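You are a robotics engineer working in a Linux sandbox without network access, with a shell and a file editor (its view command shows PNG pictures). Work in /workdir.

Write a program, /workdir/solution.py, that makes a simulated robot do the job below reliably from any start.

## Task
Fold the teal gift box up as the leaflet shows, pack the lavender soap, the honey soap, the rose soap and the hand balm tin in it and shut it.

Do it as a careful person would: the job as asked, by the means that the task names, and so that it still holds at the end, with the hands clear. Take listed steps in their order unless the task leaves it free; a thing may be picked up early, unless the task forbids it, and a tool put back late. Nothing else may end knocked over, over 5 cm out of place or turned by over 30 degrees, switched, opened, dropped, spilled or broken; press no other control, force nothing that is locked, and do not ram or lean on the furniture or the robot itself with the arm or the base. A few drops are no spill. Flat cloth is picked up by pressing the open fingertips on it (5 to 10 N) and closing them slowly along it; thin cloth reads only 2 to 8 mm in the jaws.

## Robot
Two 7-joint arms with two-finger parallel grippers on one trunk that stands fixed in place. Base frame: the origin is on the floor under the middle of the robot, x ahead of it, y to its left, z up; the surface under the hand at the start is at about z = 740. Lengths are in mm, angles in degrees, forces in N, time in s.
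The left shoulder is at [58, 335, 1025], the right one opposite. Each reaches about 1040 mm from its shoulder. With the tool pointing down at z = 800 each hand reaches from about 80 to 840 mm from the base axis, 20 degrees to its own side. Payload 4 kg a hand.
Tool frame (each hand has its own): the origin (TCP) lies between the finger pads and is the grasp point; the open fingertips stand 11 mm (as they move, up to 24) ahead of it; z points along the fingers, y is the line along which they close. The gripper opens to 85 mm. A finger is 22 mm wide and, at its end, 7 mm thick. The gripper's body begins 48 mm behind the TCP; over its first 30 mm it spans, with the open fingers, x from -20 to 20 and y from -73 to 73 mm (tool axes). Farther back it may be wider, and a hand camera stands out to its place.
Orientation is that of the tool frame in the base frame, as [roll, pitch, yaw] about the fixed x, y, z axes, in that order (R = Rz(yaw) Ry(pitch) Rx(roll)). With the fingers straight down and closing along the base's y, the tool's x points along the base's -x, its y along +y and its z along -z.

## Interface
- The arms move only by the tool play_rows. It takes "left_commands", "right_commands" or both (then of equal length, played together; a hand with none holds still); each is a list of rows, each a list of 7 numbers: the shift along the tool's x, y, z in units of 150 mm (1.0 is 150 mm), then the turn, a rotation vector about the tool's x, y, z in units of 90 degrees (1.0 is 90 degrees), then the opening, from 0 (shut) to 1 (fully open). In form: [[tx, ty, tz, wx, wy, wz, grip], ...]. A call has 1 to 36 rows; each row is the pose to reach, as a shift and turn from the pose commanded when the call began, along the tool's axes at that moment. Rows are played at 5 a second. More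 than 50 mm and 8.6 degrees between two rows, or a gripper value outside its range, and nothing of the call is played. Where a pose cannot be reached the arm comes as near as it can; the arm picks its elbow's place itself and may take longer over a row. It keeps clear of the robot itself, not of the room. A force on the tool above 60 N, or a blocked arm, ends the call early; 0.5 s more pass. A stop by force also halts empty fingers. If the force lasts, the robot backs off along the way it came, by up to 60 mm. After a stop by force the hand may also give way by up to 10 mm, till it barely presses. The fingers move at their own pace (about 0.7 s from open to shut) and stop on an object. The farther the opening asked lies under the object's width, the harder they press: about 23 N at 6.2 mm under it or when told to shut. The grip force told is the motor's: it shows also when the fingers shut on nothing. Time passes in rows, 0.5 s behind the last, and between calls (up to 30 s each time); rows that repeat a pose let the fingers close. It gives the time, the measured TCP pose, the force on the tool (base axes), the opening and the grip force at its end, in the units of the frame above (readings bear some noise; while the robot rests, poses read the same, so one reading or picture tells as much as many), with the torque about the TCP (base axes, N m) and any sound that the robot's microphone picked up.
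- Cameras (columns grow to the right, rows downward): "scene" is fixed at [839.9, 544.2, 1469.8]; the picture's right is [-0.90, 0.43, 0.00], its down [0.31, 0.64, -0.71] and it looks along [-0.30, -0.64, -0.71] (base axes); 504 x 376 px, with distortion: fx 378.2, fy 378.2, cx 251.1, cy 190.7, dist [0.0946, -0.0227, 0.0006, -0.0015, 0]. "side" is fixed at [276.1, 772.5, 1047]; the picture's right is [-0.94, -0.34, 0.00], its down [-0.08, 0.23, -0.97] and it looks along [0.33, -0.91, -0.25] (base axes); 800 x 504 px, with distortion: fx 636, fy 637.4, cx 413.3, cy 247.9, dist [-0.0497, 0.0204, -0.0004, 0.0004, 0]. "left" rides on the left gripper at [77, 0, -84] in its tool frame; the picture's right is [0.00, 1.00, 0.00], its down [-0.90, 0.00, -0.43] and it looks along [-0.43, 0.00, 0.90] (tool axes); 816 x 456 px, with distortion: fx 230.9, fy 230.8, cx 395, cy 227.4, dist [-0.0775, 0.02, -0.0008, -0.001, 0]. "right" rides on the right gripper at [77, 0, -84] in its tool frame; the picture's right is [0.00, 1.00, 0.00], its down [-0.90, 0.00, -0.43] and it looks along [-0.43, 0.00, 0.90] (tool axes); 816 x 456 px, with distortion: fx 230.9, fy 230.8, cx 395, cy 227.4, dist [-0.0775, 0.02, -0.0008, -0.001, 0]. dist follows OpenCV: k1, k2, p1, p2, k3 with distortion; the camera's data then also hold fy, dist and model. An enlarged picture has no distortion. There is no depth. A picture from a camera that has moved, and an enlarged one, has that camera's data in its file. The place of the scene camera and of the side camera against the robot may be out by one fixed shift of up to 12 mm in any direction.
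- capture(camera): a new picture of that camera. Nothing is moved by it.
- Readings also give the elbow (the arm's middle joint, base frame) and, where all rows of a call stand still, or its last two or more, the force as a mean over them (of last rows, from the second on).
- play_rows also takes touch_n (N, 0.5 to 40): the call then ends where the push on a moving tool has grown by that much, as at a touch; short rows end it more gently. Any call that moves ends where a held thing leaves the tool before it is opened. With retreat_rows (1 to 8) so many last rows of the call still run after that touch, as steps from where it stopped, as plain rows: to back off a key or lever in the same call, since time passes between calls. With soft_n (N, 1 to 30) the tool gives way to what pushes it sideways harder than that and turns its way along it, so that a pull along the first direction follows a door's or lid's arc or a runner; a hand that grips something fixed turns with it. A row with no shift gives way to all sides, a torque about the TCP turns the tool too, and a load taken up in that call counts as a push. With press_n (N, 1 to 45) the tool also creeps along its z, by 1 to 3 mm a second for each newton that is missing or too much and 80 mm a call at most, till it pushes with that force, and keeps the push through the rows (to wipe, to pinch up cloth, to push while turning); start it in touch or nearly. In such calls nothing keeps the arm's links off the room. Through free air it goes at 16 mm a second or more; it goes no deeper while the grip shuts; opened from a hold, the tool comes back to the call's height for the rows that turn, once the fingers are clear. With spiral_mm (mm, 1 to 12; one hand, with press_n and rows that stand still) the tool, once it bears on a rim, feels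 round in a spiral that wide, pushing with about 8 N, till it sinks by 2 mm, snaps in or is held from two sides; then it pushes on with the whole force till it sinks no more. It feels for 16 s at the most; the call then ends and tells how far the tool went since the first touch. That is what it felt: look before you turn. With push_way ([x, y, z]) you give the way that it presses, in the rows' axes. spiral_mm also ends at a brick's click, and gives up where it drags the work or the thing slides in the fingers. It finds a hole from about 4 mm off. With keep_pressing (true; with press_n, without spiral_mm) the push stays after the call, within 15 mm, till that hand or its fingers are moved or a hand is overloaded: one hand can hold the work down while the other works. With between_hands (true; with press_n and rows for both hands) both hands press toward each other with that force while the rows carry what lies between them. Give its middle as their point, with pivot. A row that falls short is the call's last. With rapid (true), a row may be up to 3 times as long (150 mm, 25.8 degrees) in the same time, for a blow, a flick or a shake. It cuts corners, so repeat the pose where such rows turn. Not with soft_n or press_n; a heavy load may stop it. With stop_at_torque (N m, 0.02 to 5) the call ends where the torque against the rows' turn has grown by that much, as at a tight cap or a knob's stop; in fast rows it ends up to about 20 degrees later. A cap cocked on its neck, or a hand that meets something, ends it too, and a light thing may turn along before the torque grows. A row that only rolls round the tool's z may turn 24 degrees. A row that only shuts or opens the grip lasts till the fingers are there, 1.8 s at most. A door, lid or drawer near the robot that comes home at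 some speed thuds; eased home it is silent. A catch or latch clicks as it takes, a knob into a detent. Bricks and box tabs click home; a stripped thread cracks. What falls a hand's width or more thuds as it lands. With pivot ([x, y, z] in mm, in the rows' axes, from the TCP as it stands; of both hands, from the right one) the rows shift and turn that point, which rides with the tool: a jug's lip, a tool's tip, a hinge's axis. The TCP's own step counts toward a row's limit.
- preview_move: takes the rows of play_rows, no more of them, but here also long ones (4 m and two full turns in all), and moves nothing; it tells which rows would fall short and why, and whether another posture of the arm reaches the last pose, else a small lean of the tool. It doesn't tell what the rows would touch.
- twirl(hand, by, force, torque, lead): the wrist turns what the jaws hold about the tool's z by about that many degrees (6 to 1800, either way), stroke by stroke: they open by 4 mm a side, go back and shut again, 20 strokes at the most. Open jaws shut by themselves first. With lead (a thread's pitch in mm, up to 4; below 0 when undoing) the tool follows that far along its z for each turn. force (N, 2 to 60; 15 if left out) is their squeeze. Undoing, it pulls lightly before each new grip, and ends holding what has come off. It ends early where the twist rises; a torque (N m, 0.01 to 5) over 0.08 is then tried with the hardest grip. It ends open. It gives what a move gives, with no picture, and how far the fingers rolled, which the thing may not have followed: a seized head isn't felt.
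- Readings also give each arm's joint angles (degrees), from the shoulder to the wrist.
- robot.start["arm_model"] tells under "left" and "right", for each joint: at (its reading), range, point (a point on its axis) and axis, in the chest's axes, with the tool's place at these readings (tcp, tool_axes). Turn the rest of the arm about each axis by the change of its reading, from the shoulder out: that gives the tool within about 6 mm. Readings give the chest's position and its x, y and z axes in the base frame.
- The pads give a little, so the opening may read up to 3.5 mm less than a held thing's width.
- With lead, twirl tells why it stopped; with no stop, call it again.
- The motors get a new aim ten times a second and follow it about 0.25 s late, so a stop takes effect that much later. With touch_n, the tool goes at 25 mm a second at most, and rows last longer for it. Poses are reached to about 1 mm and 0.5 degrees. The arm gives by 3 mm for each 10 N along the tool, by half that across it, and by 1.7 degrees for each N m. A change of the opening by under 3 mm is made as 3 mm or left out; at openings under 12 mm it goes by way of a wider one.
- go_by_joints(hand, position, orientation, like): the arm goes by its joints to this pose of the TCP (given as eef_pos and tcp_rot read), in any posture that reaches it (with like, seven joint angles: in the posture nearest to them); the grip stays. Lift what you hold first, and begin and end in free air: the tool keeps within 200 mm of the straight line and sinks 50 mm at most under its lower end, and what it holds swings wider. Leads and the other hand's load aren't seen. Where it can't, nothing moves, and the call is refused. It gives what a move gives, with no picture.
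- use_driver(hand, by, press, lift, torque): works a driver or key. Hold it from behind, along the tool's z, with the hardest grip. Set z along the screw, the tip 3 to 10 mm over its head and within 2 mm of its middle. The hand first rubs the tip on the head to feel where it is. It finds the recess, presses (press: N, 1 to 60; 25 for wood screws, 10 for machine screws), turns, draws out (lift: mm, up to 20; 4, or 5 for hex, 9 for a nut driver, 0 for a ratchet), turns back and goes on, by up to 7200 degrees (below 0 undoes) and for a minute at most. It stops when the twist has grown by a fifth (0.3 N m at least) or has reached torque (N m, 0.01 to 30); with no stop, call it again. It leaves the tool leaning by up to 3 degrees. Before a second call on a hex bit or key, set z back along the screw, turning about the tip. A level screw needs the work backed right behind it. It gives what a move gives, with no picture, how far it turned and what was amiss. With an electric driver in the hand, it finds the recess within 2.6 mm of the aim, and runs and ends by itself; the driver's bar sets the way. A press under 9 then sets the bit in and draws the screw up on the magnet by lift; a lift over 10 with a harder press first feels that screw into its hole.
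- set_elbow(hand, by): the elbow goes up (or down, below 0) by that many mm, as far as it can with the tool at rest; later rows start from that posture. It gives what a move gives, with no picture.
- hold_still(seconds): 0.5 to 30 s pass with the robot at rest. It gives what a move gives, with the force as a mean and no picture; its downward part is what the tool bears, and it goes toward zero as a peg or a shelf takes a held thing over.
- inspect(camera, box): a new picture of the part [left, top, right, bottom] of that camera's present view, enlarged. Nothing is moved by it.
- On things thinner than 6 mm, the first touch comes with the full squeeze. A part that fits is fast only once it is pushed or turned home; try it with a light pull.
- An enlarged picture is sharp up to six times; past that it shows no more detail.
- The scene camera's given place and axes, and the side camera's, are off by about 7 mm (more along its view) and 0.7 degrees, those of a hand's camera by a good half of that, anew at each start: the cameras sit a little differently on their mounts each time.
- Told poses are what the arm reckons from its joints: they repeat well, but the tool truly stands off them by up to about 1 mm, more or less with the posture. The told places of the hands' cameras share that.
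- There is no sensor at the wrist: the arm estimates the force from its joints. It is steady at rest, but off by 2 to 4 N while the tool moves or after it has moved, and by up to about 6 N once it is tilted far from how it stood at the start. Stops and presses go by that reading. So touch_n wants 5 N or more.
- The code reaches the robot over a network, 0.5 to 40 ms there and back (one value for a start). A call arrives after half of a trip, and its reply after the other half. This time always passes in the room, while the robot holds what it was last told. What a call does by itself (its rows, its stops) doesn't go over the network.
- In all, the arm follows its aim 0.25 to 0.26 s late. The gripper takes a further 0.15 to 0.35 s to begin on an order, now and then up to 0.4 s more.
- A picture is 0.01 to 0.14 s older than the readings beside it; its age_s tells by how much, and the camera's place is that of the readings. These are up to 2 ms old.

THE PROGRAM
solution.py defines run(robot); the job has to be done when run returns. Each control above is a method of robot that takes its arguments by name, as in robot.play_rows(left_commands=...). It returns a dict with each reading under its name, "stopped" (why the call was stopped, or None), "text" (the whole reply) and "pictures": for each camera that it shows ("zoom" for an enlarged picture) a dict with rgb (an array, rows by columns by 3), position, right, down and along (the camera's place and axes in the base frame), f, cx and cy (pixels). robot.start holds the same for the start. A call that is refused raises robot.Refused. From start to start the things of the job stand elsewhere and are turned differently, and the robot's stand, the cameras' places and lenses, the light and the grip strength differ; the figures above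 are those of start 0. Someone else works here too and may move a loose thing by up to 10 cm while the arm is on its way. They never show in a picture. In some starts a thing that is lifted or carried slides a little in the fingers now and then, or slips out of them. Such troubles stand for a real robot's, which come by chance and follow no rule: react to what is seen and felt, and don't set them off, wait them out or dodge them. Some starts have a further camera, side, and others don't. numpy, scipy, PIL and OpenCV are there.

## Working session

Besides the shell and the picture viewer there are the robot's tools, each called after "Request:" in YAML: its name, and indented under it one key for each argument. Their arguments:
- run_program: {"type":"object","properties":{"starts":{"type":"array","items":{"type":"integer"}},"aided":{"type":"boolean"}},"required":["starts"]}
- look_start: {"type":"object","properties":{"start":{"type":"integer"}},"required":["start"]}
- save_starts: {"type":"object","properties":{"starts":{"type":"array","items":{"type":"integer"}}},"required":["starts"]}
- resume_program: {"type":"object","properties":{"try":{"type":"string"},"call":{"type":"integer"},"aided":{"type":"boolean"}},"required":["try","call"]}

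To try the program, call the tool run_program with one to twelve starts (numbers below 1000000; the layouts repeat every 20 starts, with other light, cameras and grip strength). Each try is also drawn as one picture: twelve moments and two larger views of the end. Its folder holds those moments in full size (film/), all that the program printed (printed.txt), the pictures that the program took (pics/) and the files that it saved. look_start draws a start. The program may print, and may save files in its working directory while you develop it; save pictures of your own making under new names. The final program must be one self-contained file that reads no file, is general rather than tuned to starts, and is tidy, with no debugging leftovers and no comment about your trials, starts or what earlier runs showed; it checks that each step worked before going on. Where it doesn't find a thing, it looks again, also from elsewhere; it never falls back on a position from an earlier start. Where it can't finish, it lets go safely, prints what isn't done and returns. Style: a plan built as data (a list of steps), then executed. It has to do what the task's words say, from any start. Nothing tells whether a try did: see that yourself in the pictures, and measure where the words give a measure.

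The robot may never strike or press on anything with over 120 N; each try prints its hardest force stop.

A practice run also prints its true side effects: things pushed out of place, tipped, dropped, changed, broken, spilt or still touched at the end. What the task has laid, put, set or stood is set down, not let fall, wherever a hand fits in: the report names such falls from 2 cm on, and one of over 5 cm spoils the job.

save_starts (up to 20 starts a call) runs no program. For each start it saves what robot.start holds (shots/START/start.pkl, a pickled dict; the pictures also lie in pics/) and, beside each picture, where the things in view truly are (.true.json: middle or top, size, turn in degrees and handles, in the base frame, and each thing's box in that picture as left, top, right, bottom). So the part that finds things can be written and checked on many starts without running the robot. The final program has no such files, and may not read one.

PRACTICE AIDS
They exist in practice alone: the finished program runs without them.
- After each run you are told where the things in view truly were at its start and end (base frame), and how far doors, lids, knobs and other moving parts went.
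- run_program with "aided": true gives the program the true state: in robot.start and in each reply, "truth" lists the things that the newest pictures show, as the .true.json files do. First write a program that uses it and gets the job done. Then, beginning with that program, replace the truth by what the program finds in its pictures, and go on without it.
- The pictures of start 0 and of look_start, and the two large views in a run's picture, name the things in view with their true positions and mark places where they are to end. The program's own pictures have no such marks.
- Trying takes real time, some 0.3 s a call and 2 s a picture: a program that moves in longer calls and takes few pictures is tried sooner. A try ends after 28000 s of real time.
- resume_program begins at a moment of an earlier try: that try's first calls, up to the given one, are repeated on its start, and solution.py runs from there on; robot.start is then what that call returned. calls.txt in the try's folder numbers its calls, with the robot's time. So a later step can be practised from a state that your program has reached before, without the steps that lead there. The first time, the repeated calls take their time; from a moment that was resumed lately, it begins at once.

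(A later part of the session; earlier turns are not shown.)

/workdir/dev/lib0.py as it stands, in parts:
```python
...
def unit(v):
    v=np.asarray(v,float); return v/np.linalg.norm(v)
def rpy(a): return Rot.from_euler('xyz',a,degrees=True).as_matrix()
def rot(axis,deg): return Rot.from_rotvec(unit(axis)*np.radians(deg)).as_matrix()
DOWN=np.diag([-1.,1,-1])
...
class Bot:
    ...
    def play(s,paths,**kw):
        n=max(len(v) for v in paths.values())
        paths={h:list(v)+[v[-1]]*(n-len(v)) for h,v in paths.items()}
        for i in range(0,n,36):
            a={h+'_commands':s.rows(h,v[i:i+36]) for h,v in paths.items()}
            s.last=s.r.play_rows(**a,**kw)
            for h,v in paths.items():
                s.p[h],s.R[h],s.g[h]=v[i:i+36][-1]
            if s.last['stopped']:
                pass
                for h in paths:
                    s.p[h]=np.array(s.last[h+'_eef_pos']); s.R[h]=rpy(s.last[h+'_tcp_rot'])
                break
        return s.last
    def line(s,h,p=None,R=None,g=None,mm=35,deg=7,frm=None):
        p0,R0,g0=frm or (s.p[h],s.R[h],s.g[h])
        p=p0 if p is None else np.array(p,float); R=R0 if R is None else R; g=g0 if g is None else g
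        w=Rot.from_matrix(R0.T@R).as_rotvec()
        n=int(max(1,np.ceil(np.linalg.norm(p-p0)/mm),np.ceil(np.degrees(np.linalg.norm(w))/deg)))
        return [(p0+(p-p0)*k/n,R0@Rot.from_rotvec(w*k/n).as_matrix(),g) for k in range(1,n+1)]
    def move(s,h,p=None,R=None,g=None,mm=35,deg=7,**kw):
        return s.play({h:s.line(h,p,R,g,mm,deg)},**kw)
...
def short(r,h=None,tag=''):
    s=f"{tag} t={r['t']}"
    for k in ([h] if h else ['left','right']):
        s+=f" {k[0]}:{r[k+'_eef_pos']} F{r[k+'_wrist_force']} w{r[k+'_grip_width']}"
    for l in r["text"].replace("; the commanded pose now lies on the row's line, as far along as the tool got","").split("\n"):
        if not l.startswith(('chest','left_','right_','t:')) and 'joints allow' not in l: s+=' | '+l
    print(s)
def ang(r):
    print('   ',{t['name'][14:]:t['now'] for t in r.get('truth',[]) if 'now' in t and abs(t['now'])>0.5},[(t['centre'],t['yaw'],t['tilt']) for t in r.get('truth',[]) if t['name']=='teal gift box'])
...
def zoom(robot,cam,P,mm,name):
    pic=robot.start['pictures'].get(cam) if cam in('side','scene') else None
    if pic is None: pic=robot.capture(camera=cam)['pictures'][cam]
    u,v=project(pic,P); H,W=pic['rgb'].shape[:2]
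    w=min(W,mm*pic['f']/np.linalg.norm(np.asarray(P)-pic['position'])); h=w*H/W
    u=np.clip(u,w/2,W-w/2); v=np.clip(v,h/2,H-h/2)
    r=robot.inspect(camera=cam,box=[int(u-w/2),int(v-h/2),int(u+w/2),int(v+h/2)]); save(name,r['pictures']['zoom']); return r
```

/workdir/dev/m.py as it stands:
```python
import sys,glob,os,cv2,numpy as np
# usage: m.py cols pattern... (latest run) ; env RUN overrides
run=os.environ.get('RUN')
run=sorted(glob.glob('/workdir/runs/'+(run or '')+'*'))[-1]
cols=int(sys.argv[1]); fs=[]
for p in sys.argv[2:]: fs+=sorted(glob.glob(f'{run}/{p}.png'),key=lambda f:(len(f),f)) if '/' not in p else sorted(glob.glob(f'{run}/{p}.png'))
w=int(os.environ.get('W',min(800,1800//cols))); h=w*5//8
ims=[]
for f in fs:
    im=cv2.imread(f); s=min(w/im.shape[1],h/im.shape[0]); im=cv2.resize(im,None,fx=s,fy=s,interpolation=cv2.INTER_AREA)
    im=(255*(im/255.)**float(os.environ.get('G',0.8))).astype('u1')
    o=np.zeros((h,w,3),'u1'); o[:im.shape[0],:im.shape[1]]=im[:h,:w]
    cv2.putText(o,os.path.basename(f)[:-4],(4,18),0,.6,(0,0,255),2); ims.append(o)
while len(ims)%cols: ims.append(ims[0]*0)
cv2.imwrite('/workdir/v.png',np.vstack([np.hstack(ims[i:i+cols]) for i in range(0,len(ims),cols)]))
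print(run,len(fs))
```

Request:
run_program:
  starts: [0]
  aided: true

```text
start 0: the program ran to its end; ended at 183 s after 121 calls; force stops 0; side effects: none; picture: runs/009_start0/film.png
truly, at the start (base frame, mm): teal gift box middle [562.0, -71.0, 741.0], turned 8.0 degrees; lavender soap middle [534.0, 323.0, 750.0], turned 78.0 degrees; teal gift box inside top [561.0, -69.0, 743.0], turned 8.0 degrees; honey soap middle [711.0, 193.0, 750.0], turned 38.0 degrees; rose soap middle [530.0, -406.0, 750.0], turned -140.0 degrees; hand balm tin middle [633.0, -309.0, 749.0], turned 16.0 degrees; teal gift box lid flap middle [525.0, 184.0, 741.0], turned to 0.0 degrees (shut 90.0, open 0.0); teal gift box lid middle [537.0, 104.0, 741.0], turned to -0.0 degrees (shut 90.0, open 0.0); teal gift box left lid wing middle [423.0, 90.0, 741.0], turned to 0.0 degrees (shut 90.0, open 0.0); teal gift box right lid wing middle [650.0, 123.0, 741.0], turned to 0.0 degrees (shut 90.0, open 0.0); teal gift box back wall middle [549.0, 19.0, 741.0], turned to -0.0 degrees (shut 90.0, open 0.0); teal gift box left back ear middle [425.0, 1.0, 741.0], turned to 0.0 degrees (shut 90.0, open 0.0); teal gift box left front ear middle [450.0, -180.0, 741.0], turned to -0.0 degrees (shut 90.0, open 0.0); teal gift box right back ear middle [673.0, 36.0, 741.0], turned to 0.0 degrees (shut 90.0, open 0.0); teal gift box inner wall middle [582.0, -214.0, 741.0], turned to -0.0 degrees (shut 90.0, open 0.0); teal gift box wall top middle [578.0, -188.0, 741.0], turned to -0.0 degrees (shut 90.0, open 0.0)
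truly, at the end (base frame, mm): teal gift box middle [562.0, -71.0, 741.0], turned 8.0 degrees; lavender soap middle [534.0, 323.0, 750.0], turned 78.0 degrees; teal gift box inside top [561.0, -69.0, 743.0], turned 8.0 degrees; honey soap middle [711.0, 193.0, 750.0], turned 38.0 degrees; rose soap middle [530.0, -406.0, 750.0], turned -140.0 degrees; hand balm tin middle [633.0, -309.0, 749.0], turned 16.0 degrees; teal gift box left front ear middle [450.0, -180.0, 741.0], turned to -0.0 degrees (shut 90.0, open 0.0); teal gift box inner wall middle [582.0, -214.0, 741.0], turned to -0.0 degrees (shut 90.0, open 0.0); teal gift box wall top middle [578.0, -188.0, 741.0], turned to -0.0 degrees (shut 90.0, open 0.0); teal gift box front wall middle [574.0, -161.0, 741.0], turned to -0.0 degrees (shut 90.0, open 0.0); teal gift box lid flap middle [525.0, 184.0, 741.0], turned to 0.0 degrees (shut 90.0, open 0.0); teal gift box left side middle [437.0, -88.0, 741.0], turned to 0.0 degrees (shut 90.0, open 0.0); teal gift box lid middle [537.0, 104.0, 741.0], turned to -0.0 degrees (shut 90.0, open 0.0); teal gift box left lid wing middle [423.0, 90.0, 741.0], turned to 0.0 degrees (shut 90.0, open 0.0); teal gift box right lid wing middle [650.0, 123.0, 741.0], turned to 0.0 degrees (shut 90.0, open 0.0); teal gift box back wall middle [549.0, 19.0, 741.0], turned to -0.0 degrees (shut 90.0, open 0.0)
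truly, parts that move: teal gift box lid flap turns from 90 (shut) to 0 (open) degrees: 0 at the start, 0 to 0 on the way, 0 at the end; teal gift box lid turns from 90 (shut) to 0 (open) degrees: -0 at the start, -0 to -0 on the way, -0 at the end; teal gift box left lid wing turns from 90 (shut) to 0 (open) degrees: 0 at the start, 0 to 0 on the way, 0 at the end; teal gift box right lid wing turns from 90 (shut) to 0 (open) degrees: 0 at the start, 0 to 0 on the way, 0 at the end; teal gift box back wall turns from 90 (shut) to 0 (open) degrees: -0 at the start, -0 to -0 on the way, -0 at the end; teal gift box left back ear turns from 90 (shut) to 0 (open) degrees: 0 at the start, 0 to 0 on the way, 0 at the end; teal gift box left front ear turns from 90 (shut) to 0 (open) degrees: -0 at the start, -0 to -0 on the way, -0 at the end; teal gift box right back ear turns from 90 (shut) to 0 (open) degrees: 0 at the start, 0 to 0 on the way, 0 at the end
about x (outer face) 0: 24.2 F1.0 | 24.2 F5.2 | 24.1 F10.1 [179.9, 0.1, 179.8]
about x (outer face) 5: 24.4 F0.5 | 24.3 F5.1 | 24.3 F10.1 [175.4, 0.0, 179.9]
about x (outer face) 10: 24.5 F-0.1 | 24.5 F4.4 | 24.4 F9.4 [170.1, 0.1, -179.6]
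about x (outer face) 20: 23.8 F-0.5 | 23.7 F3.6 | 23.7 F8.5 [159.9, 0.2, -180.0]
about x (outer face) 30: 23.0 F0.8 | 23.0 F5.4 | 22.9 F10.1 [149.9, -0.1, 180.0]
about x (outer face) 45: 20.3 F2.2 | 20.2 F6.3 | 20.2 F11.1 [134.8, -0.1, -179.9]
about y (side) 5: 26.1 F-0.6 | 26.1 F4.1 | 26.0 F9.0 [167.2, 10.8, -116.3]
about y (side) 10: 26.5 F-0.6 | 25.6 F2.8 | 25.6 F7.2 [167.6, 10.5, -116.1]
about y (side) 20: 50.4 F0.3 | 49.3 F0.5 | 47.2 F-0.1 [167.4, 17.9, -118.6]
about y (side) 30: 76.6 F0.0 | 75.5 F-0.3 | 73.7 F-0.2 [166.5, 27.3, -121.7]
about y (side) 45: 105.1 F0.6 | 103.7 F0.1 | 101.8 F0.5 [164.4, 38.6, -126.8]
open 10: 103.3 F0.6 | 101.4 F0.4 | 98.8 F0.2 [-174.9, -11.9, 153.2]
open 20: 103.2 F0.0 | 101.2 F0.1 | 99.0 F0.1 [-174.9, -11.9, 153.2]
open 30: 103.6 F0.1 | 101.1 F-0.4 | 99.5 F-0.6 [-175.0, -11.9, 153.2]
open 40: 103.3 F0.6 | 101.1 F0.7 | 99.3 F0.6 [-174.5, -11.9, 153.1]
open 50: 103.4 F-0.1 | 101.5 F0.1 | 99.1 F0.2 [-174.5, -11.9, 153.2]
open 60: 103.4 F-0.4 | 100.9 F-0.4 | 99.4 F-0.5 [-174.6, -11.9, 153.2]
open 70: 103.8 F0.7 | 101.1 F0.0 | 99.1 F0.2 [-174.7, -11.9, 153.2]
open 80: 103.5 F0.0 | 101.5 F-0.5 | 99.4 F-0.6 [-174.7, -11.9, 153.2]
open 85: 103.2 F-0.4 | 101.0 F-0.7 | 99.4 F-0.7 [-174.7, -11.9, 153.2]
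```

```bash
cd /workdir; python3 - <<'EOF'
s=open('dev/lib0.py').read()
s=s.replace("""            if s.last['stopped']:
                pass
                for h in paths:
                    s.p[h]=np.array(s.last[h+'_eef_pos']); s.R[h]=rpy(s.last[h+'_tcp_rot'])
                break
        return s.last""","""            s.short=[l for l in s.last['text'].split('\\n') if 'out of reach' in l or 'short' in l]
            if s.short: print('SHORT',s.short)
            if s.last['stopped'] or s.short or 'press_n' in kw:
                for h in paths: s.sync(h)
                if s.last['stopped'] or s.short: break
        return s.last
    def sync(s,h):
        s.p[h]=np.array(s.last[h+'_eef_pos']); s.R[h]=rpy(s.last[h+'_tcp_rot'])
    def exact(s,h,p,R=None,g=None,**kw):
        R=s.R[h] if R is None else R
        s.move(h,p,R,g,**kw)
        for k in range(2):
            if np.abs(np.array(s.last[h+'_eef_pos'])-p).max()<0.7: break
            s.sync(h); s.move(h,p,R)
        return s.last""")
open('dev/lib0.py','w').write(s)
EOF
cat dev/lib0.py > solution.py; cat >> solution.py <<'EOF'

def run(robot):
    b=Bot(robot)
    P=np.array([440,-300,740.])
    b.move('right',P+[0,0,120],DOWN,0)
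    def probe(R,g,tag,z0=34):
        b.move('right',P+[0,0,z0+25],R,g); b.move('right',P+[0,0,z0],mm=8)
        f0=np.array(b.last['right_wrist_force'])
        r=b.move('right',P+[0,0,z0-25],mm=2,touch_n=5)
        r=b.move('right',b.p['right']+[0,0,-2])
        print(f"{tag}: {r['right_eef_pos'][2]-740:.1f} F{r['right_wrist_force'][2]-f0[2]:.1f} w{r['right_grip_width']}",r['right_tcp_rot'])
        b.move('right',P+[0,0,z0+25])
    for a in (0,5,10,20,30,45): probe(rot([0,1,0],-a)@DOWN,0,f'about y (side) {a}')
    for g in (10,20,30,40,50,60,70,80,85): probe(DOWN,g,f'open {g}',32)
    for a in (5,10,20): probe(rot([1,0,0],a)@DOWN,85,f'open, about x {a}')
    b.move('right',P+[0,0,150],DOWN)
    c=np.array([562,-71,740.]); B=rot(Z,7.9)
    W=lambda *p: c+B@np.array(p,float)
    r=b.move('left',W(0,60,120),rot(B[:,0],-30)@B@DOWN,0); short(r,'left')
EOF
```

```text
(no output)
```

Request:
run_program:
  starts: [0]
  aided: true

```text
start 0: the program ran to its end; ended at 118 s after 93 calls; force stops 0; side effects: none; picture: runs/010_start0/film.png
truly, at the start (base frame, mm): teal gift box middle [562.0, -71.0, 741.0], turned 8.0 degrees; lavender soap middle [534.0, 323.0, 750.0], turned 78.0 degrees; teal gift box inside top [561.0, -69.0, 743.0], turned 8.0 degrees; honey soap middle [711.0, 193.0, 750.0], turned 38.0 degrees; rose soap middle [530.0, -406.0, 750.0], turned -140.0 degrees; hand balm tin middle [633.0, -309.0, 749.0], turned 16.0 degrees; teal gift box lid flap middle [525.0, 184.0, 741.0], turned to 0.0 degrees (shut 90.0, open 0.0); teal gift box lid middle [537.0, 104.0, 741.0], turned to -0.0 degrees (shut 90.0, open 0.0); teal gift box left lid wing middle [423.0, 90.0, 741.0], turned to 0.0 degrees (shut 90.0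, open 0.0); teal gift box right lid wing middle [650.0, 123.0, 741.0], turned to 0.0 degrees (shut 90.0, open 0.0); teal gift box back wall middle [549.0, 19.0, 741.0], turned to -0.0 degrees (shut 90.0, open 0.0); teal gift box left back ear middle [425.0, 1.0, 741.0], turned to 0.0 degrees (shut 90.0, open 0.0); teal gift box left front ear middle [450.0, -180.0, 741.0], turned to -0.0 degrees (shut 90.0, open 0.0); teal gift box right back ear middle [673.0, 36.0, 741.0], turned to 0.0 degrees (shut 90.0, open 0.0); teal gift box inner wall middle [582.0, -214.0, 741.0], turned to -0.0 degrees (shut 90.0, open 0.0); teal gift box wall top middle [578.0, -188.0, 741.0], turned to -0.0 degrees (shut 90.0, open 0.0)
truly, at the end (base frame, mm): teal gift box middle [562.0, -71.0, 741.0], turned 8.0 degrees; lavender soap middle [534.0, 323.0, 750.0], turned 78.0 degrees; teal gift box inside top [561.0, -69.0, 743.0], turned 8.0 degrees; honey soap middle [711.0, 193.0, 750.0], turned 38.0 degrees; rose soap middle [530.0, -406.0, 750.0], turned -140.0 degrees; hand balm tin middle [633.0, -309.0, 749.0], turned 16.0 degrees; teal gift box back wall middle [549.0, 19.0, 741.0], turned to -0.0 degrees (shut 90.0, open 0.0); teal gift box lid middle [537.0, 104.0, 741.0], turned to -0.0 degrees (shut 90.0, open 0.0); teal gift box right back ear middle [673.0, 36.0, 741.0], turned to 0.0 degrees (shut 90.0, open 0.0); teal gift box left back ear middle [425.0, 1.0, 741.0], turned to 0.0 degrees (shut 90.0, open 0.0); teal gift box right side middle [686.0, -53.0, 741.0], turned to 0.0 degrees (shut 90.0, open 0.0); teal gift box left side middle [437.0, -88.0, 741.0], turned to 0.0 degrees (shut 90.0, open 0.0); teal gift box left front ear middle [450.0, -180.0, 741.0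], turned to -0.0 degrees (shut 90.0, open 0.0); teal gift box front wall middle [574.0, -161.0, 741.0], turned to -0.0 degrees (shut 90.0, open 0.0); teal gift box right lid wing middle [650.0, 123.0, 741.0], turned to 0.0 degrees (shut 90.0, open 0.0); teal gift box left lid wing middle [423.0, 90.0, 741.0], turned to 0.0 degrees (shut 90.0, open 0.0)
truly, parts that move: teal gift box lid flap turns from 90 (shut) to 0 (open) degrees: 0 at the start, 0 to 0 on the way, 0 at the end; teal gift box lid turns from 90 (shut) to 0 (open) degrees: -0 at the start, -0 to -0 on the way, -0 at the end; teal gift box left lid wing turns from 90 (shut) to 0 (open) degrees: 0 at the start, 0 to 0 on the way, 0 at the end; teal gift box right lid wing turns from 90 (shut) to 0 (open) degrees: 0 at the start, 0 to 0 on the way, 0 at the end; teal gift box back wall turns from 90 (shut) to 0 (open) degrees: -0 at the start, -0 to -0 on the way, -0 at the end; teal gift box left back ear turns from 90 (shut) to 0 (open) degrees: 0 at the start, 0 to 0 on the way, 0 at the end; teal gift box left front ear turns from 90 (shut) to 0 (open) degrees: -0 at the start, -0 to -0 on the way, -0 at the end; teal gift box right back ear turns from 90 (shut) to 0 (open) degrees: 0 at the start, 0 to 0 on the way, 0 at the end
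about y (side) 0: 24.0 F5.3 w0.0 [-179.8, 0.0, 179.8]
about y (side) 5: 25.0 F6.8 w0.0 [179.8, 4.9, -179.9]
about y (side) 10: 25.6 F5.2 w0.0 [-179.6, 10.2, -179.9]
about y (side) 20: 26.3 F5.5 w0.0 [179.7, 20.0, 179.9]
SHORT ['right hand out of reach, approached as far as the arm can: row 1 (row 1: joint 4 at its end (1 is at the shoulder); short by 7.0 mm and 0.0 degrees)']
SHORT ['right hand out of reach, approached as far as the arm can: row 15 (row 15: joint 4 at its end (1 is at the shoulder); short by 3.0 mm and 0.0 degrees)']
about y (side) 30: 30.4 F0.2 w0.0 [-179.9, 29.3, -179.8]
SHORT ['right hand out of reach, approached as far as the arm can: row 1 (row 1: joint 4 at its end (1 is at the shoulder); short by 1.0 mm and 5.0 degrees)']
SHORT ['right hand out of reach, approached as far as the arm can: row 4 (row 4: joint 4 at its end (1 is at the shoulder); short by 3.0 mm and 0.0 degrees)']
about y (side) 45: 26.5 F1.4 w0.0 [-179.8, 29.0, 180.0]
open 10: 24.6 F5.2 w10.0 [179.9, 0.1, -179.9]
open 20: 24.5 F4.6 w20.0 [-179.7, 0.0, -179.9]
open 30: 23.8 F5.0 w30.0 [179.8, -0.2, 180.0]
open 40: 22.6 F4.1 w40.4 [-179.9, 0.1, 179.9]
open 50: 21.1 F4.7 w50.0 [-179.9, 0.1, -180.0]
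open 60: 19.0 F4.6 w60.4 [-179.9, 0.1, -180.0]
open 70: 16.3 F4.2 w70.4 [179.8, 0.2, -180.0]
open 80: 12.9 F4.1 w80.4 [-179.9, 0.0, 180.0]
open 85: 10.9 F4.9 w85.6 [180.0, -0.3, 179.9]
open, about x 5: 14.8 F4.3 w85.6 [175.1, 0.2, -180.0]
open, about x 10: 18.6 F3.9 w85.6 [170.2, 0.2, -179.9]
open, about x 20: 25.5 F4.3 w85.6 [160.2, -0.2, -179.9]
 t=117.5 l:[553.6, -12.6, 860.1] F[1.4, 0.5, 0.8] w0.0
```

```bash
cd /workdir; cat >> dev/lib0.py <<'EOF'
def reach(g): return float(np.interp(g,[0,10,20,30,40,50,60,70,80,85],[24.2,24.6,24.5,23.8,22.6,21.1,19.0,16.3,12.9,10.9]))
def frame(z,y):
    z=unit(z); y=unit(np.asarray(y,float)-z*(z@y)); return np.c_[np.cross(y,z),y,z]
EOF
cat dev/lib0.py > solution.py; cat >> solution.py <<'EOF'

def run(robot):
    b=Bot(robot)
    c=np.array([562,-71,740.]); B=rot(Z,7.9)
    W=lambda *p: c+B@np.array(p,float)
    r=b.move('left',W(0,60,120),rot(B[:,0],-30)@B@DOWN,0); short(r,'left')
    r=b.move('left',W(0,60,32)); short(r,'left')
    r=b.move('left',W(0,60,15),mm=2,touch_n=6); short(r,'left')
    r=b.play({'left':b.line('left')*5},press_n=20,push_way=[float(x) for x in b.R['left'].T@[0,0,-1]],keep_pressing=True); short(r,'left')
    al=np.radians(12); g=50
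    Rr=B@frame([np.sin(al),0,-np.cos(al)],[1,0,0])
    tip=Rr@[0,-g/2,reach(g)]
    r=b.move('right',W(-160,-60,150)-tip,Rr,g); short(r,'right')
    r=b.move('right',W(-158,-30,8)-tip); short(r,'right')
    r=b.move('right',W(-158,-30,-5)-tip,mm=1,touch_n=5); short(r); print('tip',B.T@(b.p['right']+tip-c))
    r=b.move('right',b.p['right']+B@[14,0,0],mm=1,touch_n=6); short(r); print('tip',B.T@(b.p['right']+tip-c))
    p0=b.p['right'].copy()
    r=zoom(robot,'side',W(-130,-30,20),200,'z0'); ang(r)
    k=1
    r=b.move('right',p0+B@[2,0,0],mm=1); short(r)
    for a in (10,20,30,40,50):
        t=np.radians(a)
        r=b.move('right',p0+B@[2.+a/20+48*(1-np.cos(t)),0,48*np.sin(t)],mm=2); short(r)
        r=zoom(robot,'side',W(-130,-30,20),200,'z%d'%k); ang(r); k+=1
    r=b.move('right',b.p['right']+B@[-25,0,-15],mm=4); short(r)
    r=zoom(robot,'side',W(-130,-30,20),200,'z%d'%k); ang(r); k+=1
    r=b.move('right',W(-185,-30,90),mm=8); short(r)
    r=b.move('right',W(-175,-30,60),B@DOWN,0); short(r)
    r=b.move('right',W(-175,-30,30),B@DOWN,0); short(r)
    for x,z in ((-140,12),(-125,20),(-113,25),(-102,25),(-92,22),(-82,16)):
        r=b.move('right',W(x,-30,24.4+z),mm=4); short(r)
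        r=zoom(robot,'side',W(-130,-30,20),200,'z%d'%k); ang(r); k+=1
        r=b.move('right',W(x-35,-30,24.4+z),mm=8)
        r=zoom(robot,'side',W(-130,-30,20),200,'z%d'%k); ang(r); k+=1
    for i in range(2):
        robot.hold_still(seconds=20)
        r=zoom(robot,'side',W(-130,-30,20),200,'z%d'%k); ang(r); k+=1
EOF
```

```text
(no output)
```

Request:
run_program:
  starts: [0]
  aided: true

```text
start 0: the program ran to its end; ended at 102 s after 53 calls; force stops 0; side effects: gift box is still touched; picture: runs/011_start0/film.png
truly, at the start (base frame, mm): teal gift box middle [562.0, -71.0, 741.0], turned 8.0 degrees; lavender soap middle [534.0, 323.0, 750.0], turned 78.0 degrees; teal gift box inside top [561.0, -69.0, 743.0], turned 8.0 degrees; honey soap middle [711.0, 193.0, 750.0], turned 38.0 degrees; rose soap middle [530.0, -406.0, 750.0], turned -140.0 degrees; hand balm tin middle [633.0, -309.0, 749.0], turned 16.0 degrees; teal gift box lid flap middle [525.0, 184.0, 741.0], turned to 0.0 degrees (shut 90.0, open 0.0); teal gift box lid middle [537.0, 104.0, 741.0], turned to -0.0 degrees (shut 90.0, open 0.0); teal gift box left lid wing middle [423.0, 90.0, 741.0], turned to 0.0 degrees (shut 90.0, open 0.0); teal gift box right lid wing middle [650.0, 123.0, 741.0], turned to 0.0 degrees (shut 90.0, open 0.0); teal gift box back wall middle [549.0, 19.0, 741.0], turned to -0.0 degrees (shut 90.0, open 0.0); teal gift box left back ear middle [425.0, 1.0, 741.0], turned to 0.0 degrees (shut 90.0, open 0.0); teal gift box left front ear middle [450.0, -180.0, 741.0], turned to -0.0 degrees (shut 90.0, open 0.0); teal gift box right back ear middle [673.0, 36.0, 741.0], turned to 0.0 degrees (shut 90.0, open 0.0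); teal gift box inner wall middle [582.0, -214.0, 741.0], turned to -0.0 degrees (shut 90.0, open 0.0); teal gift box wall top middle [578.0, -188.0, 741.0], turned to -0.0 degrees (shut 90.0, open 0.0)
truly, at the end (base frame, mm): teal gift box middle [565.0, -73.0, 741.0], turned 8.0 degrees; lavender soap middle [534.0, 323.0, 750.0], turned 78.0 degrees; teal gift box inside top [565.0, -71.0, 743.0], turned 8.0 degrees; honey soap middle [711.0, 193.0, 750.0], turned 38.0 degrees; rose soap middle [530.0, -406.0, 750.0], turned -140.0 degrees; hand balm tin middle [633.0, -309.0, 749.0], turned 16.0 degrees; teal gift box back wall middle [552.0, 17.0, 742.0], turned to 0.0 degrees (shut 90.0, open 0.0); teal gift box left side middle [441.0, -91.0, 742.0], turned to 0.0 degrees (shut 90.0, open 0.0); teal gift box left front ear middle [454.0, -183.0, 742.0], turned to 0.0 degrees (shut 90.0, open 0.0); teal gift box lid middle [540.0, 101.0, 742.0], turned to -0.0 degrees (shut 90.0, open 0.0); teal gift box left back ear middle [428.0, -2.0, 742.0], turned to 0.0 degrees (shut 90.0, open 0.0); teal gift box right back ear middle [676.0, 34.0, 742.0], turned to 0.0 degrees (shut 90.0, open 0.0); teal gift box front wall middle [578.0, -163.0, 742.0], turned to -0.0 degrees (shut 90.0, open 0.0); teal gift box right side middle [689.0, -55.0, 742.0], turned to 0.0 degrees (shut 90.0, open 0.0); teal gift box wall top middle [582.0, -190.0, 741.0], turned to -0.0 degrees (shut 90.0, open 0.0); teal gift box right lid wing middle [653.0, 121.0, 742.0], turned to 0.0 degrees (shut 90.0, open 0.0)
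truly, parts that move: teal gift box lid flap turns from 90 (shut) to 0 (open) degrees: 0 at the start, 0 to 0 on the way, 0 at the end; teal gift box lid turns from 90 (shut) to 0 (open) degrees: -0 at the start, -0 to -0 on the way, -0 at the end; teal gift box left lid wing turns from 90 (shut) to 0 (open) degrees: 0 at the start, 0 to 0 on the way, 0 at the end; teal gift box right lid wing turns from 90 (shut) to 0 (open) degrees: 0 at the start, 0 to 0 on the way, 0 at the end; teal gift box back wall turns from 90 (shut) to 0 (open) degrees: -0 at the start, -0 to -0 on the way, 0 at the end; teal gift box left back ear turns from 90 (shut) to 0 (open) degrees: 0 at the start, 0 to 0 on the way, 0 at the end; teal gift box left front ear turns from 90 (shut) to 0 (open) degrees: -0 at the start, -0 to -0 on the way, 0 at the end; teal gift box right back ear turns from 90 (shut) to 0 (open) degrees: 0 at the start, 0 to 0 on the way, 0 at the end
 -12.5, 764.5] F[-1.2, 3.1, 19.5] w0.0 r:[441.4, -118.8, 766.8] F[-5.4, -2.9, 2.8] w51.6
 t=19.9 l:[556.3, -12.7, 764.6] F[-0.5, 2.4, 18.7] w0.0 r:[443.1, -119.0, 773.2] F[-5.6, -2.5, -0.3] w51.6
    {'left side': 7.4} [([564.0, -72.0, 741.0], 8.0, 0)]
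 t=21.5 l:[556.5, -12.7, 764.6] F[-0.4, 2.3, 18.8] w0.0 r:[449.0, -117.8, 783.8] F[0.6, -0.6, 1.2] w50.4
    {} [([564.0, -72.0, 741.0], 8.0, 0)]
 t=23.0 l:[556.5, -12.8, 764.6] F[-0.2, 2.1, 18.8] w0.0 r:[452.7, -116.6, 790.9] F[-0.2, -1.3, 1.9] w50.4
    {} [([564.0, -72.0, 741.0], 8.0, 0)]
 t=24.6 l:[556.5, -12.8, 764.6] F[-0.1, 2.2, 18.6] w0.0 r:[457.7, -116.2, 797.7] F[0.7, -0.9, 1.1] w50.4
    {} [([564.0, -72.0, 741.0], 8.0, 0)]
 t=26.1 l:[556.5, -12.8, 764.6] F[-0.2, 2.2, 18.6] w0.0 r:[464.8, -115.0, 804.6] F[0.5, -0.9, 1.3] w50.4
    {} [([564.0, -72.0, 741.0], 8.0, 0)]
 t=28.3 l:[556.6, -12.9, 764.6] F[0.0, 2.0, 18.6] w0.0 r:[439.7, -117.9, 788.9] F[0.2, -1.3, 1.3] w50.4
    {} [([564.0, -72.0, 741.0], 8.0, 0)]
 t=30.6 l:[556.6, -12.9, 764.5] F[-1.1, 3.1, 20.5] w0.0 r:[382.9, -126.2, 830.2] F[0.9, -0.9, 1.7] w50.4
 t=33.7 l:[556.7, -13.0, 764.5] F[-1.1, 2.7, 20.2] w0.0 r:[392.9, -124.8, 800.7] F[0.7, -1.5, 1.9] w0.0
 t=34.4 l:[556.7, -13.1, 764.5] F[-0.9, 2.7, 20.0] w0.0 r:[393.6, -125.1, 770.1] F[0.0, -2.2, 1.1] w0.0
 t=36.7 l:[556.8, -13.1, 764.5] F[-0.9, 2.6, 20.2] w0.0 r:[428.0, -120.5, 776.3] F[-0.1, -0.2, 2.0] w0.0
    {} [([565.0, -72.0, 741.0], 8.0, 0)]
    {} [([565.0, -72.0, 741.0], 8.0, 0)]
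 t=41.4 l:[556.7, -13.2, 764.5] F[-0.6, 2.4, 20.2] w0.0 r:[443.2, -118.3, 784.6] F[-0.5, -0.7, 0.4] w0.0
    {} [([565.0, -72.0, 741.0], 8.0, 0)]
    {} [([565.0, -73.0, 741.0], 8.0, 0)]
 t=45.9 l:[556.7, -13.3, 764.5] F[-0.6, 2.2, 20.0] w0.0 r:[454.2, -116.6, 789.1] F[-0.8, -1.4, 1.6] w0.0
    {} [([565.0, -73.0, 741.0], 8.0, 0)]
    {} [([565.0, -73.0, 741.0], 8.0, 0)]
 t=50.4 l:[556.8, -13.4, 764.5] F[-0.4, 2.2, 20.2] w0.0 r:[465.9, -114.6, 789.5] F[-0.4, -0.1, 1.1] w0.0
    {} [([565.0, -73.0, 741.0], 8.0, 0)]
    {} [([565.0, -73.0, 741.0], 8.0, 0)]
 t=54.9 l:[556.8, -13.4, 764.5] F[-0.6, 2.0, 20.0] w0.0 r:[474.7, -113.4, 786.1] F[-0.6, -1.9, 0.7] w0.0
    {} [([565.0, -73.0, 741.0], 8.0, 0)]
    {} [([565.0, -73.0, 741.0], 8.0, 0)]
 t=59.5 l:[556.9, -13.5, 764.5] F[-0.3, 1.8, 19.9] w0.0 r:[484.8, -112.2, 780.9] F[-0.8, -0.8, 1.7] w0.0
    {} [([565.0, -73.0, 741.0], 8.0, 0)]
    {} [([565.0, -73.0, 741.0], 8.0, 0)]
    {} [([565.0, -73.0, 741.0], 8.0, 0)]
    {} [([565.0, -73.0, 741.0], 8.0, 0)]
```

```bash
cd /workdir; head -24 $(ls -d runs/* | tail -1)/printed.txt;  G=0.6 python3 dev/m.py 4 'z[0-9]' 'z1[0-9]'
```

```text
 t=2.3 l:[554.2, -11.8, 859.4] F[-1.3, 0.0, 0.5] w0.0
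 t=3.4 l:[553.1, -12.3, 771.4] F[1.0, 1.8, 0.4] w0.0
 t=5.3 l:[554.4, -11.8, 765.9] F[1.2, 1.0, 2.0] w0.0 | stopped in row 7 (left hand): the force on the tool changed by as much as was asked
 t=6.8 l:[554.3, -11.8, 764.6] F[-2.7, 5.2, 20.0] w0.0
 t=9.8 r:[430.4, -150.0, 916.3] F[-0.5, 0.2, 1.5] w50.4
 t=11.3 r:[428.6, -119.9, 774.1] F[-1.4, -1.6, 1.2] w50.4
 t=14.0 l:[554.8, -12.3, 764.5] F[-2.6, 4.5, 20.0] w0.0 r:[428.5, -119.9, 766.9] F[0.1, -1.3, 2.1] w50.4 | stopped in row 11 (right hand): the force on the tool changed by as much as was asked
tip [-159.02080499  -30.08706586    1.06329335]
 t=17.3 l:[555.4, -12.5, 764.5] F[-1.4, 3.3, 19.6] w0.0 r:[440.8, -118.7, 766.9] F[-3.9, -2.0, 1.4] w51.1
tip [-145.02080499  -30.08706586    1.06329335]
    {} [([563.0, -72.0, 741.0], 8.0, 0)]
 t=18.4 l:[555.6, -12.5, 764.5] F[-1.2, 3.1, 19.5] w0.0 r:[441.4, -118.8, 766.8] F[-5.4, -2.9, 2.8] w51.6
 t=19.9 l:[556.3, -12.7, 764.6] F[-0.5, 2.4, 18.7] w0.0 r:[443.1, -119.0, 773.2] F[-5.6, -2.5, -0.3] w51.6
    {'left side': 7.4} [([564.0, -72.0, 741.0], 8.0, 0)]
 t=21.5 l:[556.5, -12.7, 764.6] F[-0.4, 2.3, 18.8] w0.0 r:[449.0, -117.8, 783.8] F[0.6, -0.6, 1.2] w50.4
    {} [([564.0, -72.0, 741.0], 8.0, 0)]
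 t=23.0 l:[556.5, -12.8, 764.6] F[-0.2, 2.1, 18.8] w0.0 r:[452.7, -116.6, 790.9] F[-0.2, -1.3, 1.9] w50.4
    {} [([564.0, -72.0, 741.0], 8.0, 0)]
 t=24.6 l:[556.5, -12.8, 764.6] F[-0.1, 2.2, 18.6] w0.0 r:[457.7, -116.2, 797.7] F[0.7, -0.9, 1.1] w50.4
    {} [([564.0, -72.0, 741.0], 8.0, 0)]
 t=26.1 l:[556.5, -12.8, 764.6] F[-0.2, 2.2, 18.6] w0.0 r:[464.8, -115.0, 804.6] F[0.5, -0.9, 1.3] w50.4
    {} [([564.0, -72.0, 741.0], 8.0, 0)]
 t=28.3 l:[556.6, -12.9, 764.6] F[0.0, 2.0, 18.6] w0.0 r:[439.7, -117.9, 788.9] F[0.2, -1.3, 1.3] w50.4
    {} [([564.0, -72.0, 741.0], 8.0, 0)]
/workdir/runs/011_start0 20
```

View /workdir/v.png

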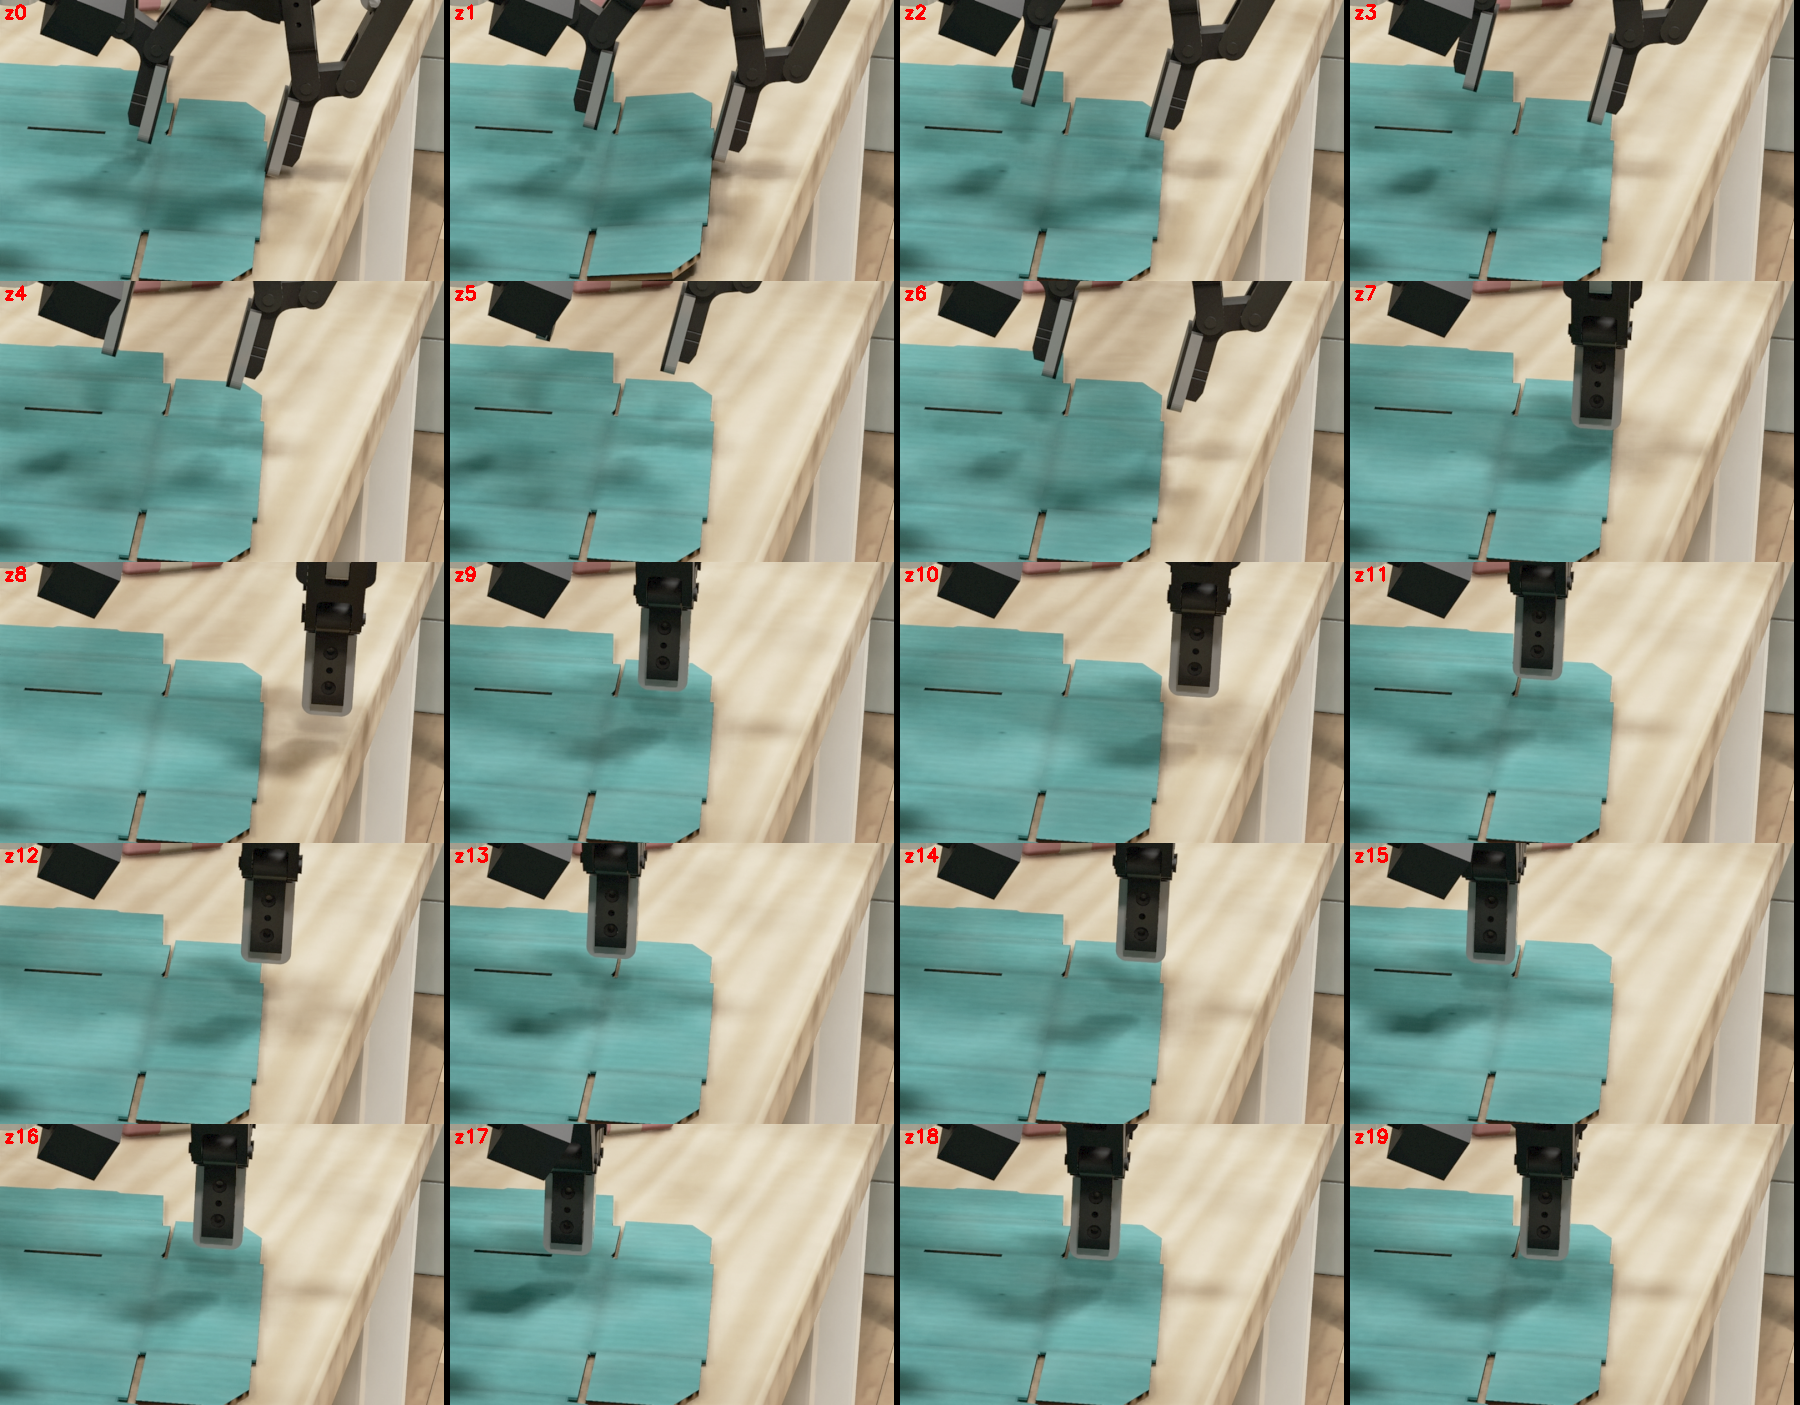

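```bash
cd /workdir; cat dev/lib0.py > solution.py; cat >> solution.py <<'EOF'

def run(robot):
    b=Bot(robot)
    c=np.array([562,-71,740.]); B=rot(Z,7.9)
    W=lambda *p: c+B@np.array(p,float)
    Rr=B@DOWN
    r=b.move('left',W(-30,40,120),rot(B[:,0],-30)@B@DOWN,0); short(r,'left')
    r=b.move('left',W(-30,40,32)); short(r,'left')
    r=b.move('left',W(-30,40,15),mm=2,touch_n=6); short(r,'left')
    r=b.play({'left':b.line('left')*6},press_n=35,push_way=[float(x) for x in b.R['left'].T@[0,0,-1]],keep_pressing=True); short(r,'left')
    r=b.move('right',W(-170,-60,150),Rr,0); short(r,'right')
    r=b.move('right',W(-167,-20,32),Rr,0); short(r,'right')
    r=b.move('right',W(-167,-20,15),mm=1,touch_n=5); short(r,'right')
    way=[float(x) for x in b.R['right'].T@B[:,0]]
    r=b.play({'right':b.line('right')*6},press_n=16,push_way=way); short(r)
    r=zoom(robot,'side',W(-130,-30,20),200,'z0'); ang(r)
    k=1
    for dz in (6,6,6,6,6):
        r=b.move('right',b.p['right']+[0,0,dz],mm=2,press_n=16,push_way=way); short(r)
        r=zoom(robot,'side',W(-130,-30,20),200,'z%d'%k); ang(r); k+=1
    r=b.move('right',b.p['right']+B@[-25,0,-5],mm=4); short(r)
    r=zoom(robot,'side',W(-130,-30,20),200,'z%d'%k); ang(r); k+=1
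    r=b.move('right',W(-175,-20,50),B@DOWN,0); short(r)
    r=b.move('right',W(-175,-20,27),B@DOWN,0); short(r)
    for x,z in ((-147,5),(-140,12),(-125,20),(-113,25),(-102,25),(-92,22),(-82,16)):
        r=b.move('right',W(x,-20,24.4+z),mm=4); short(r)
        r=zoom(robot,'side',W(-130,-30,20),200,'z%d'%k); ang(r); k+=1
        r=b.move('right',W(x-35,-20,24.4+z),mm=8)
        r=zoom(robot,'side',W(-130,-30,20),200,'z%d'%k); ang(r); k+=1
    for i in range(2):
        robot.hold_still(seconds=20)
        r=zoom(robot,'side',W(-130,-30,20),200,'z%d'%k); ang(r); k+=1
EOF
```

```text
(no output)
```

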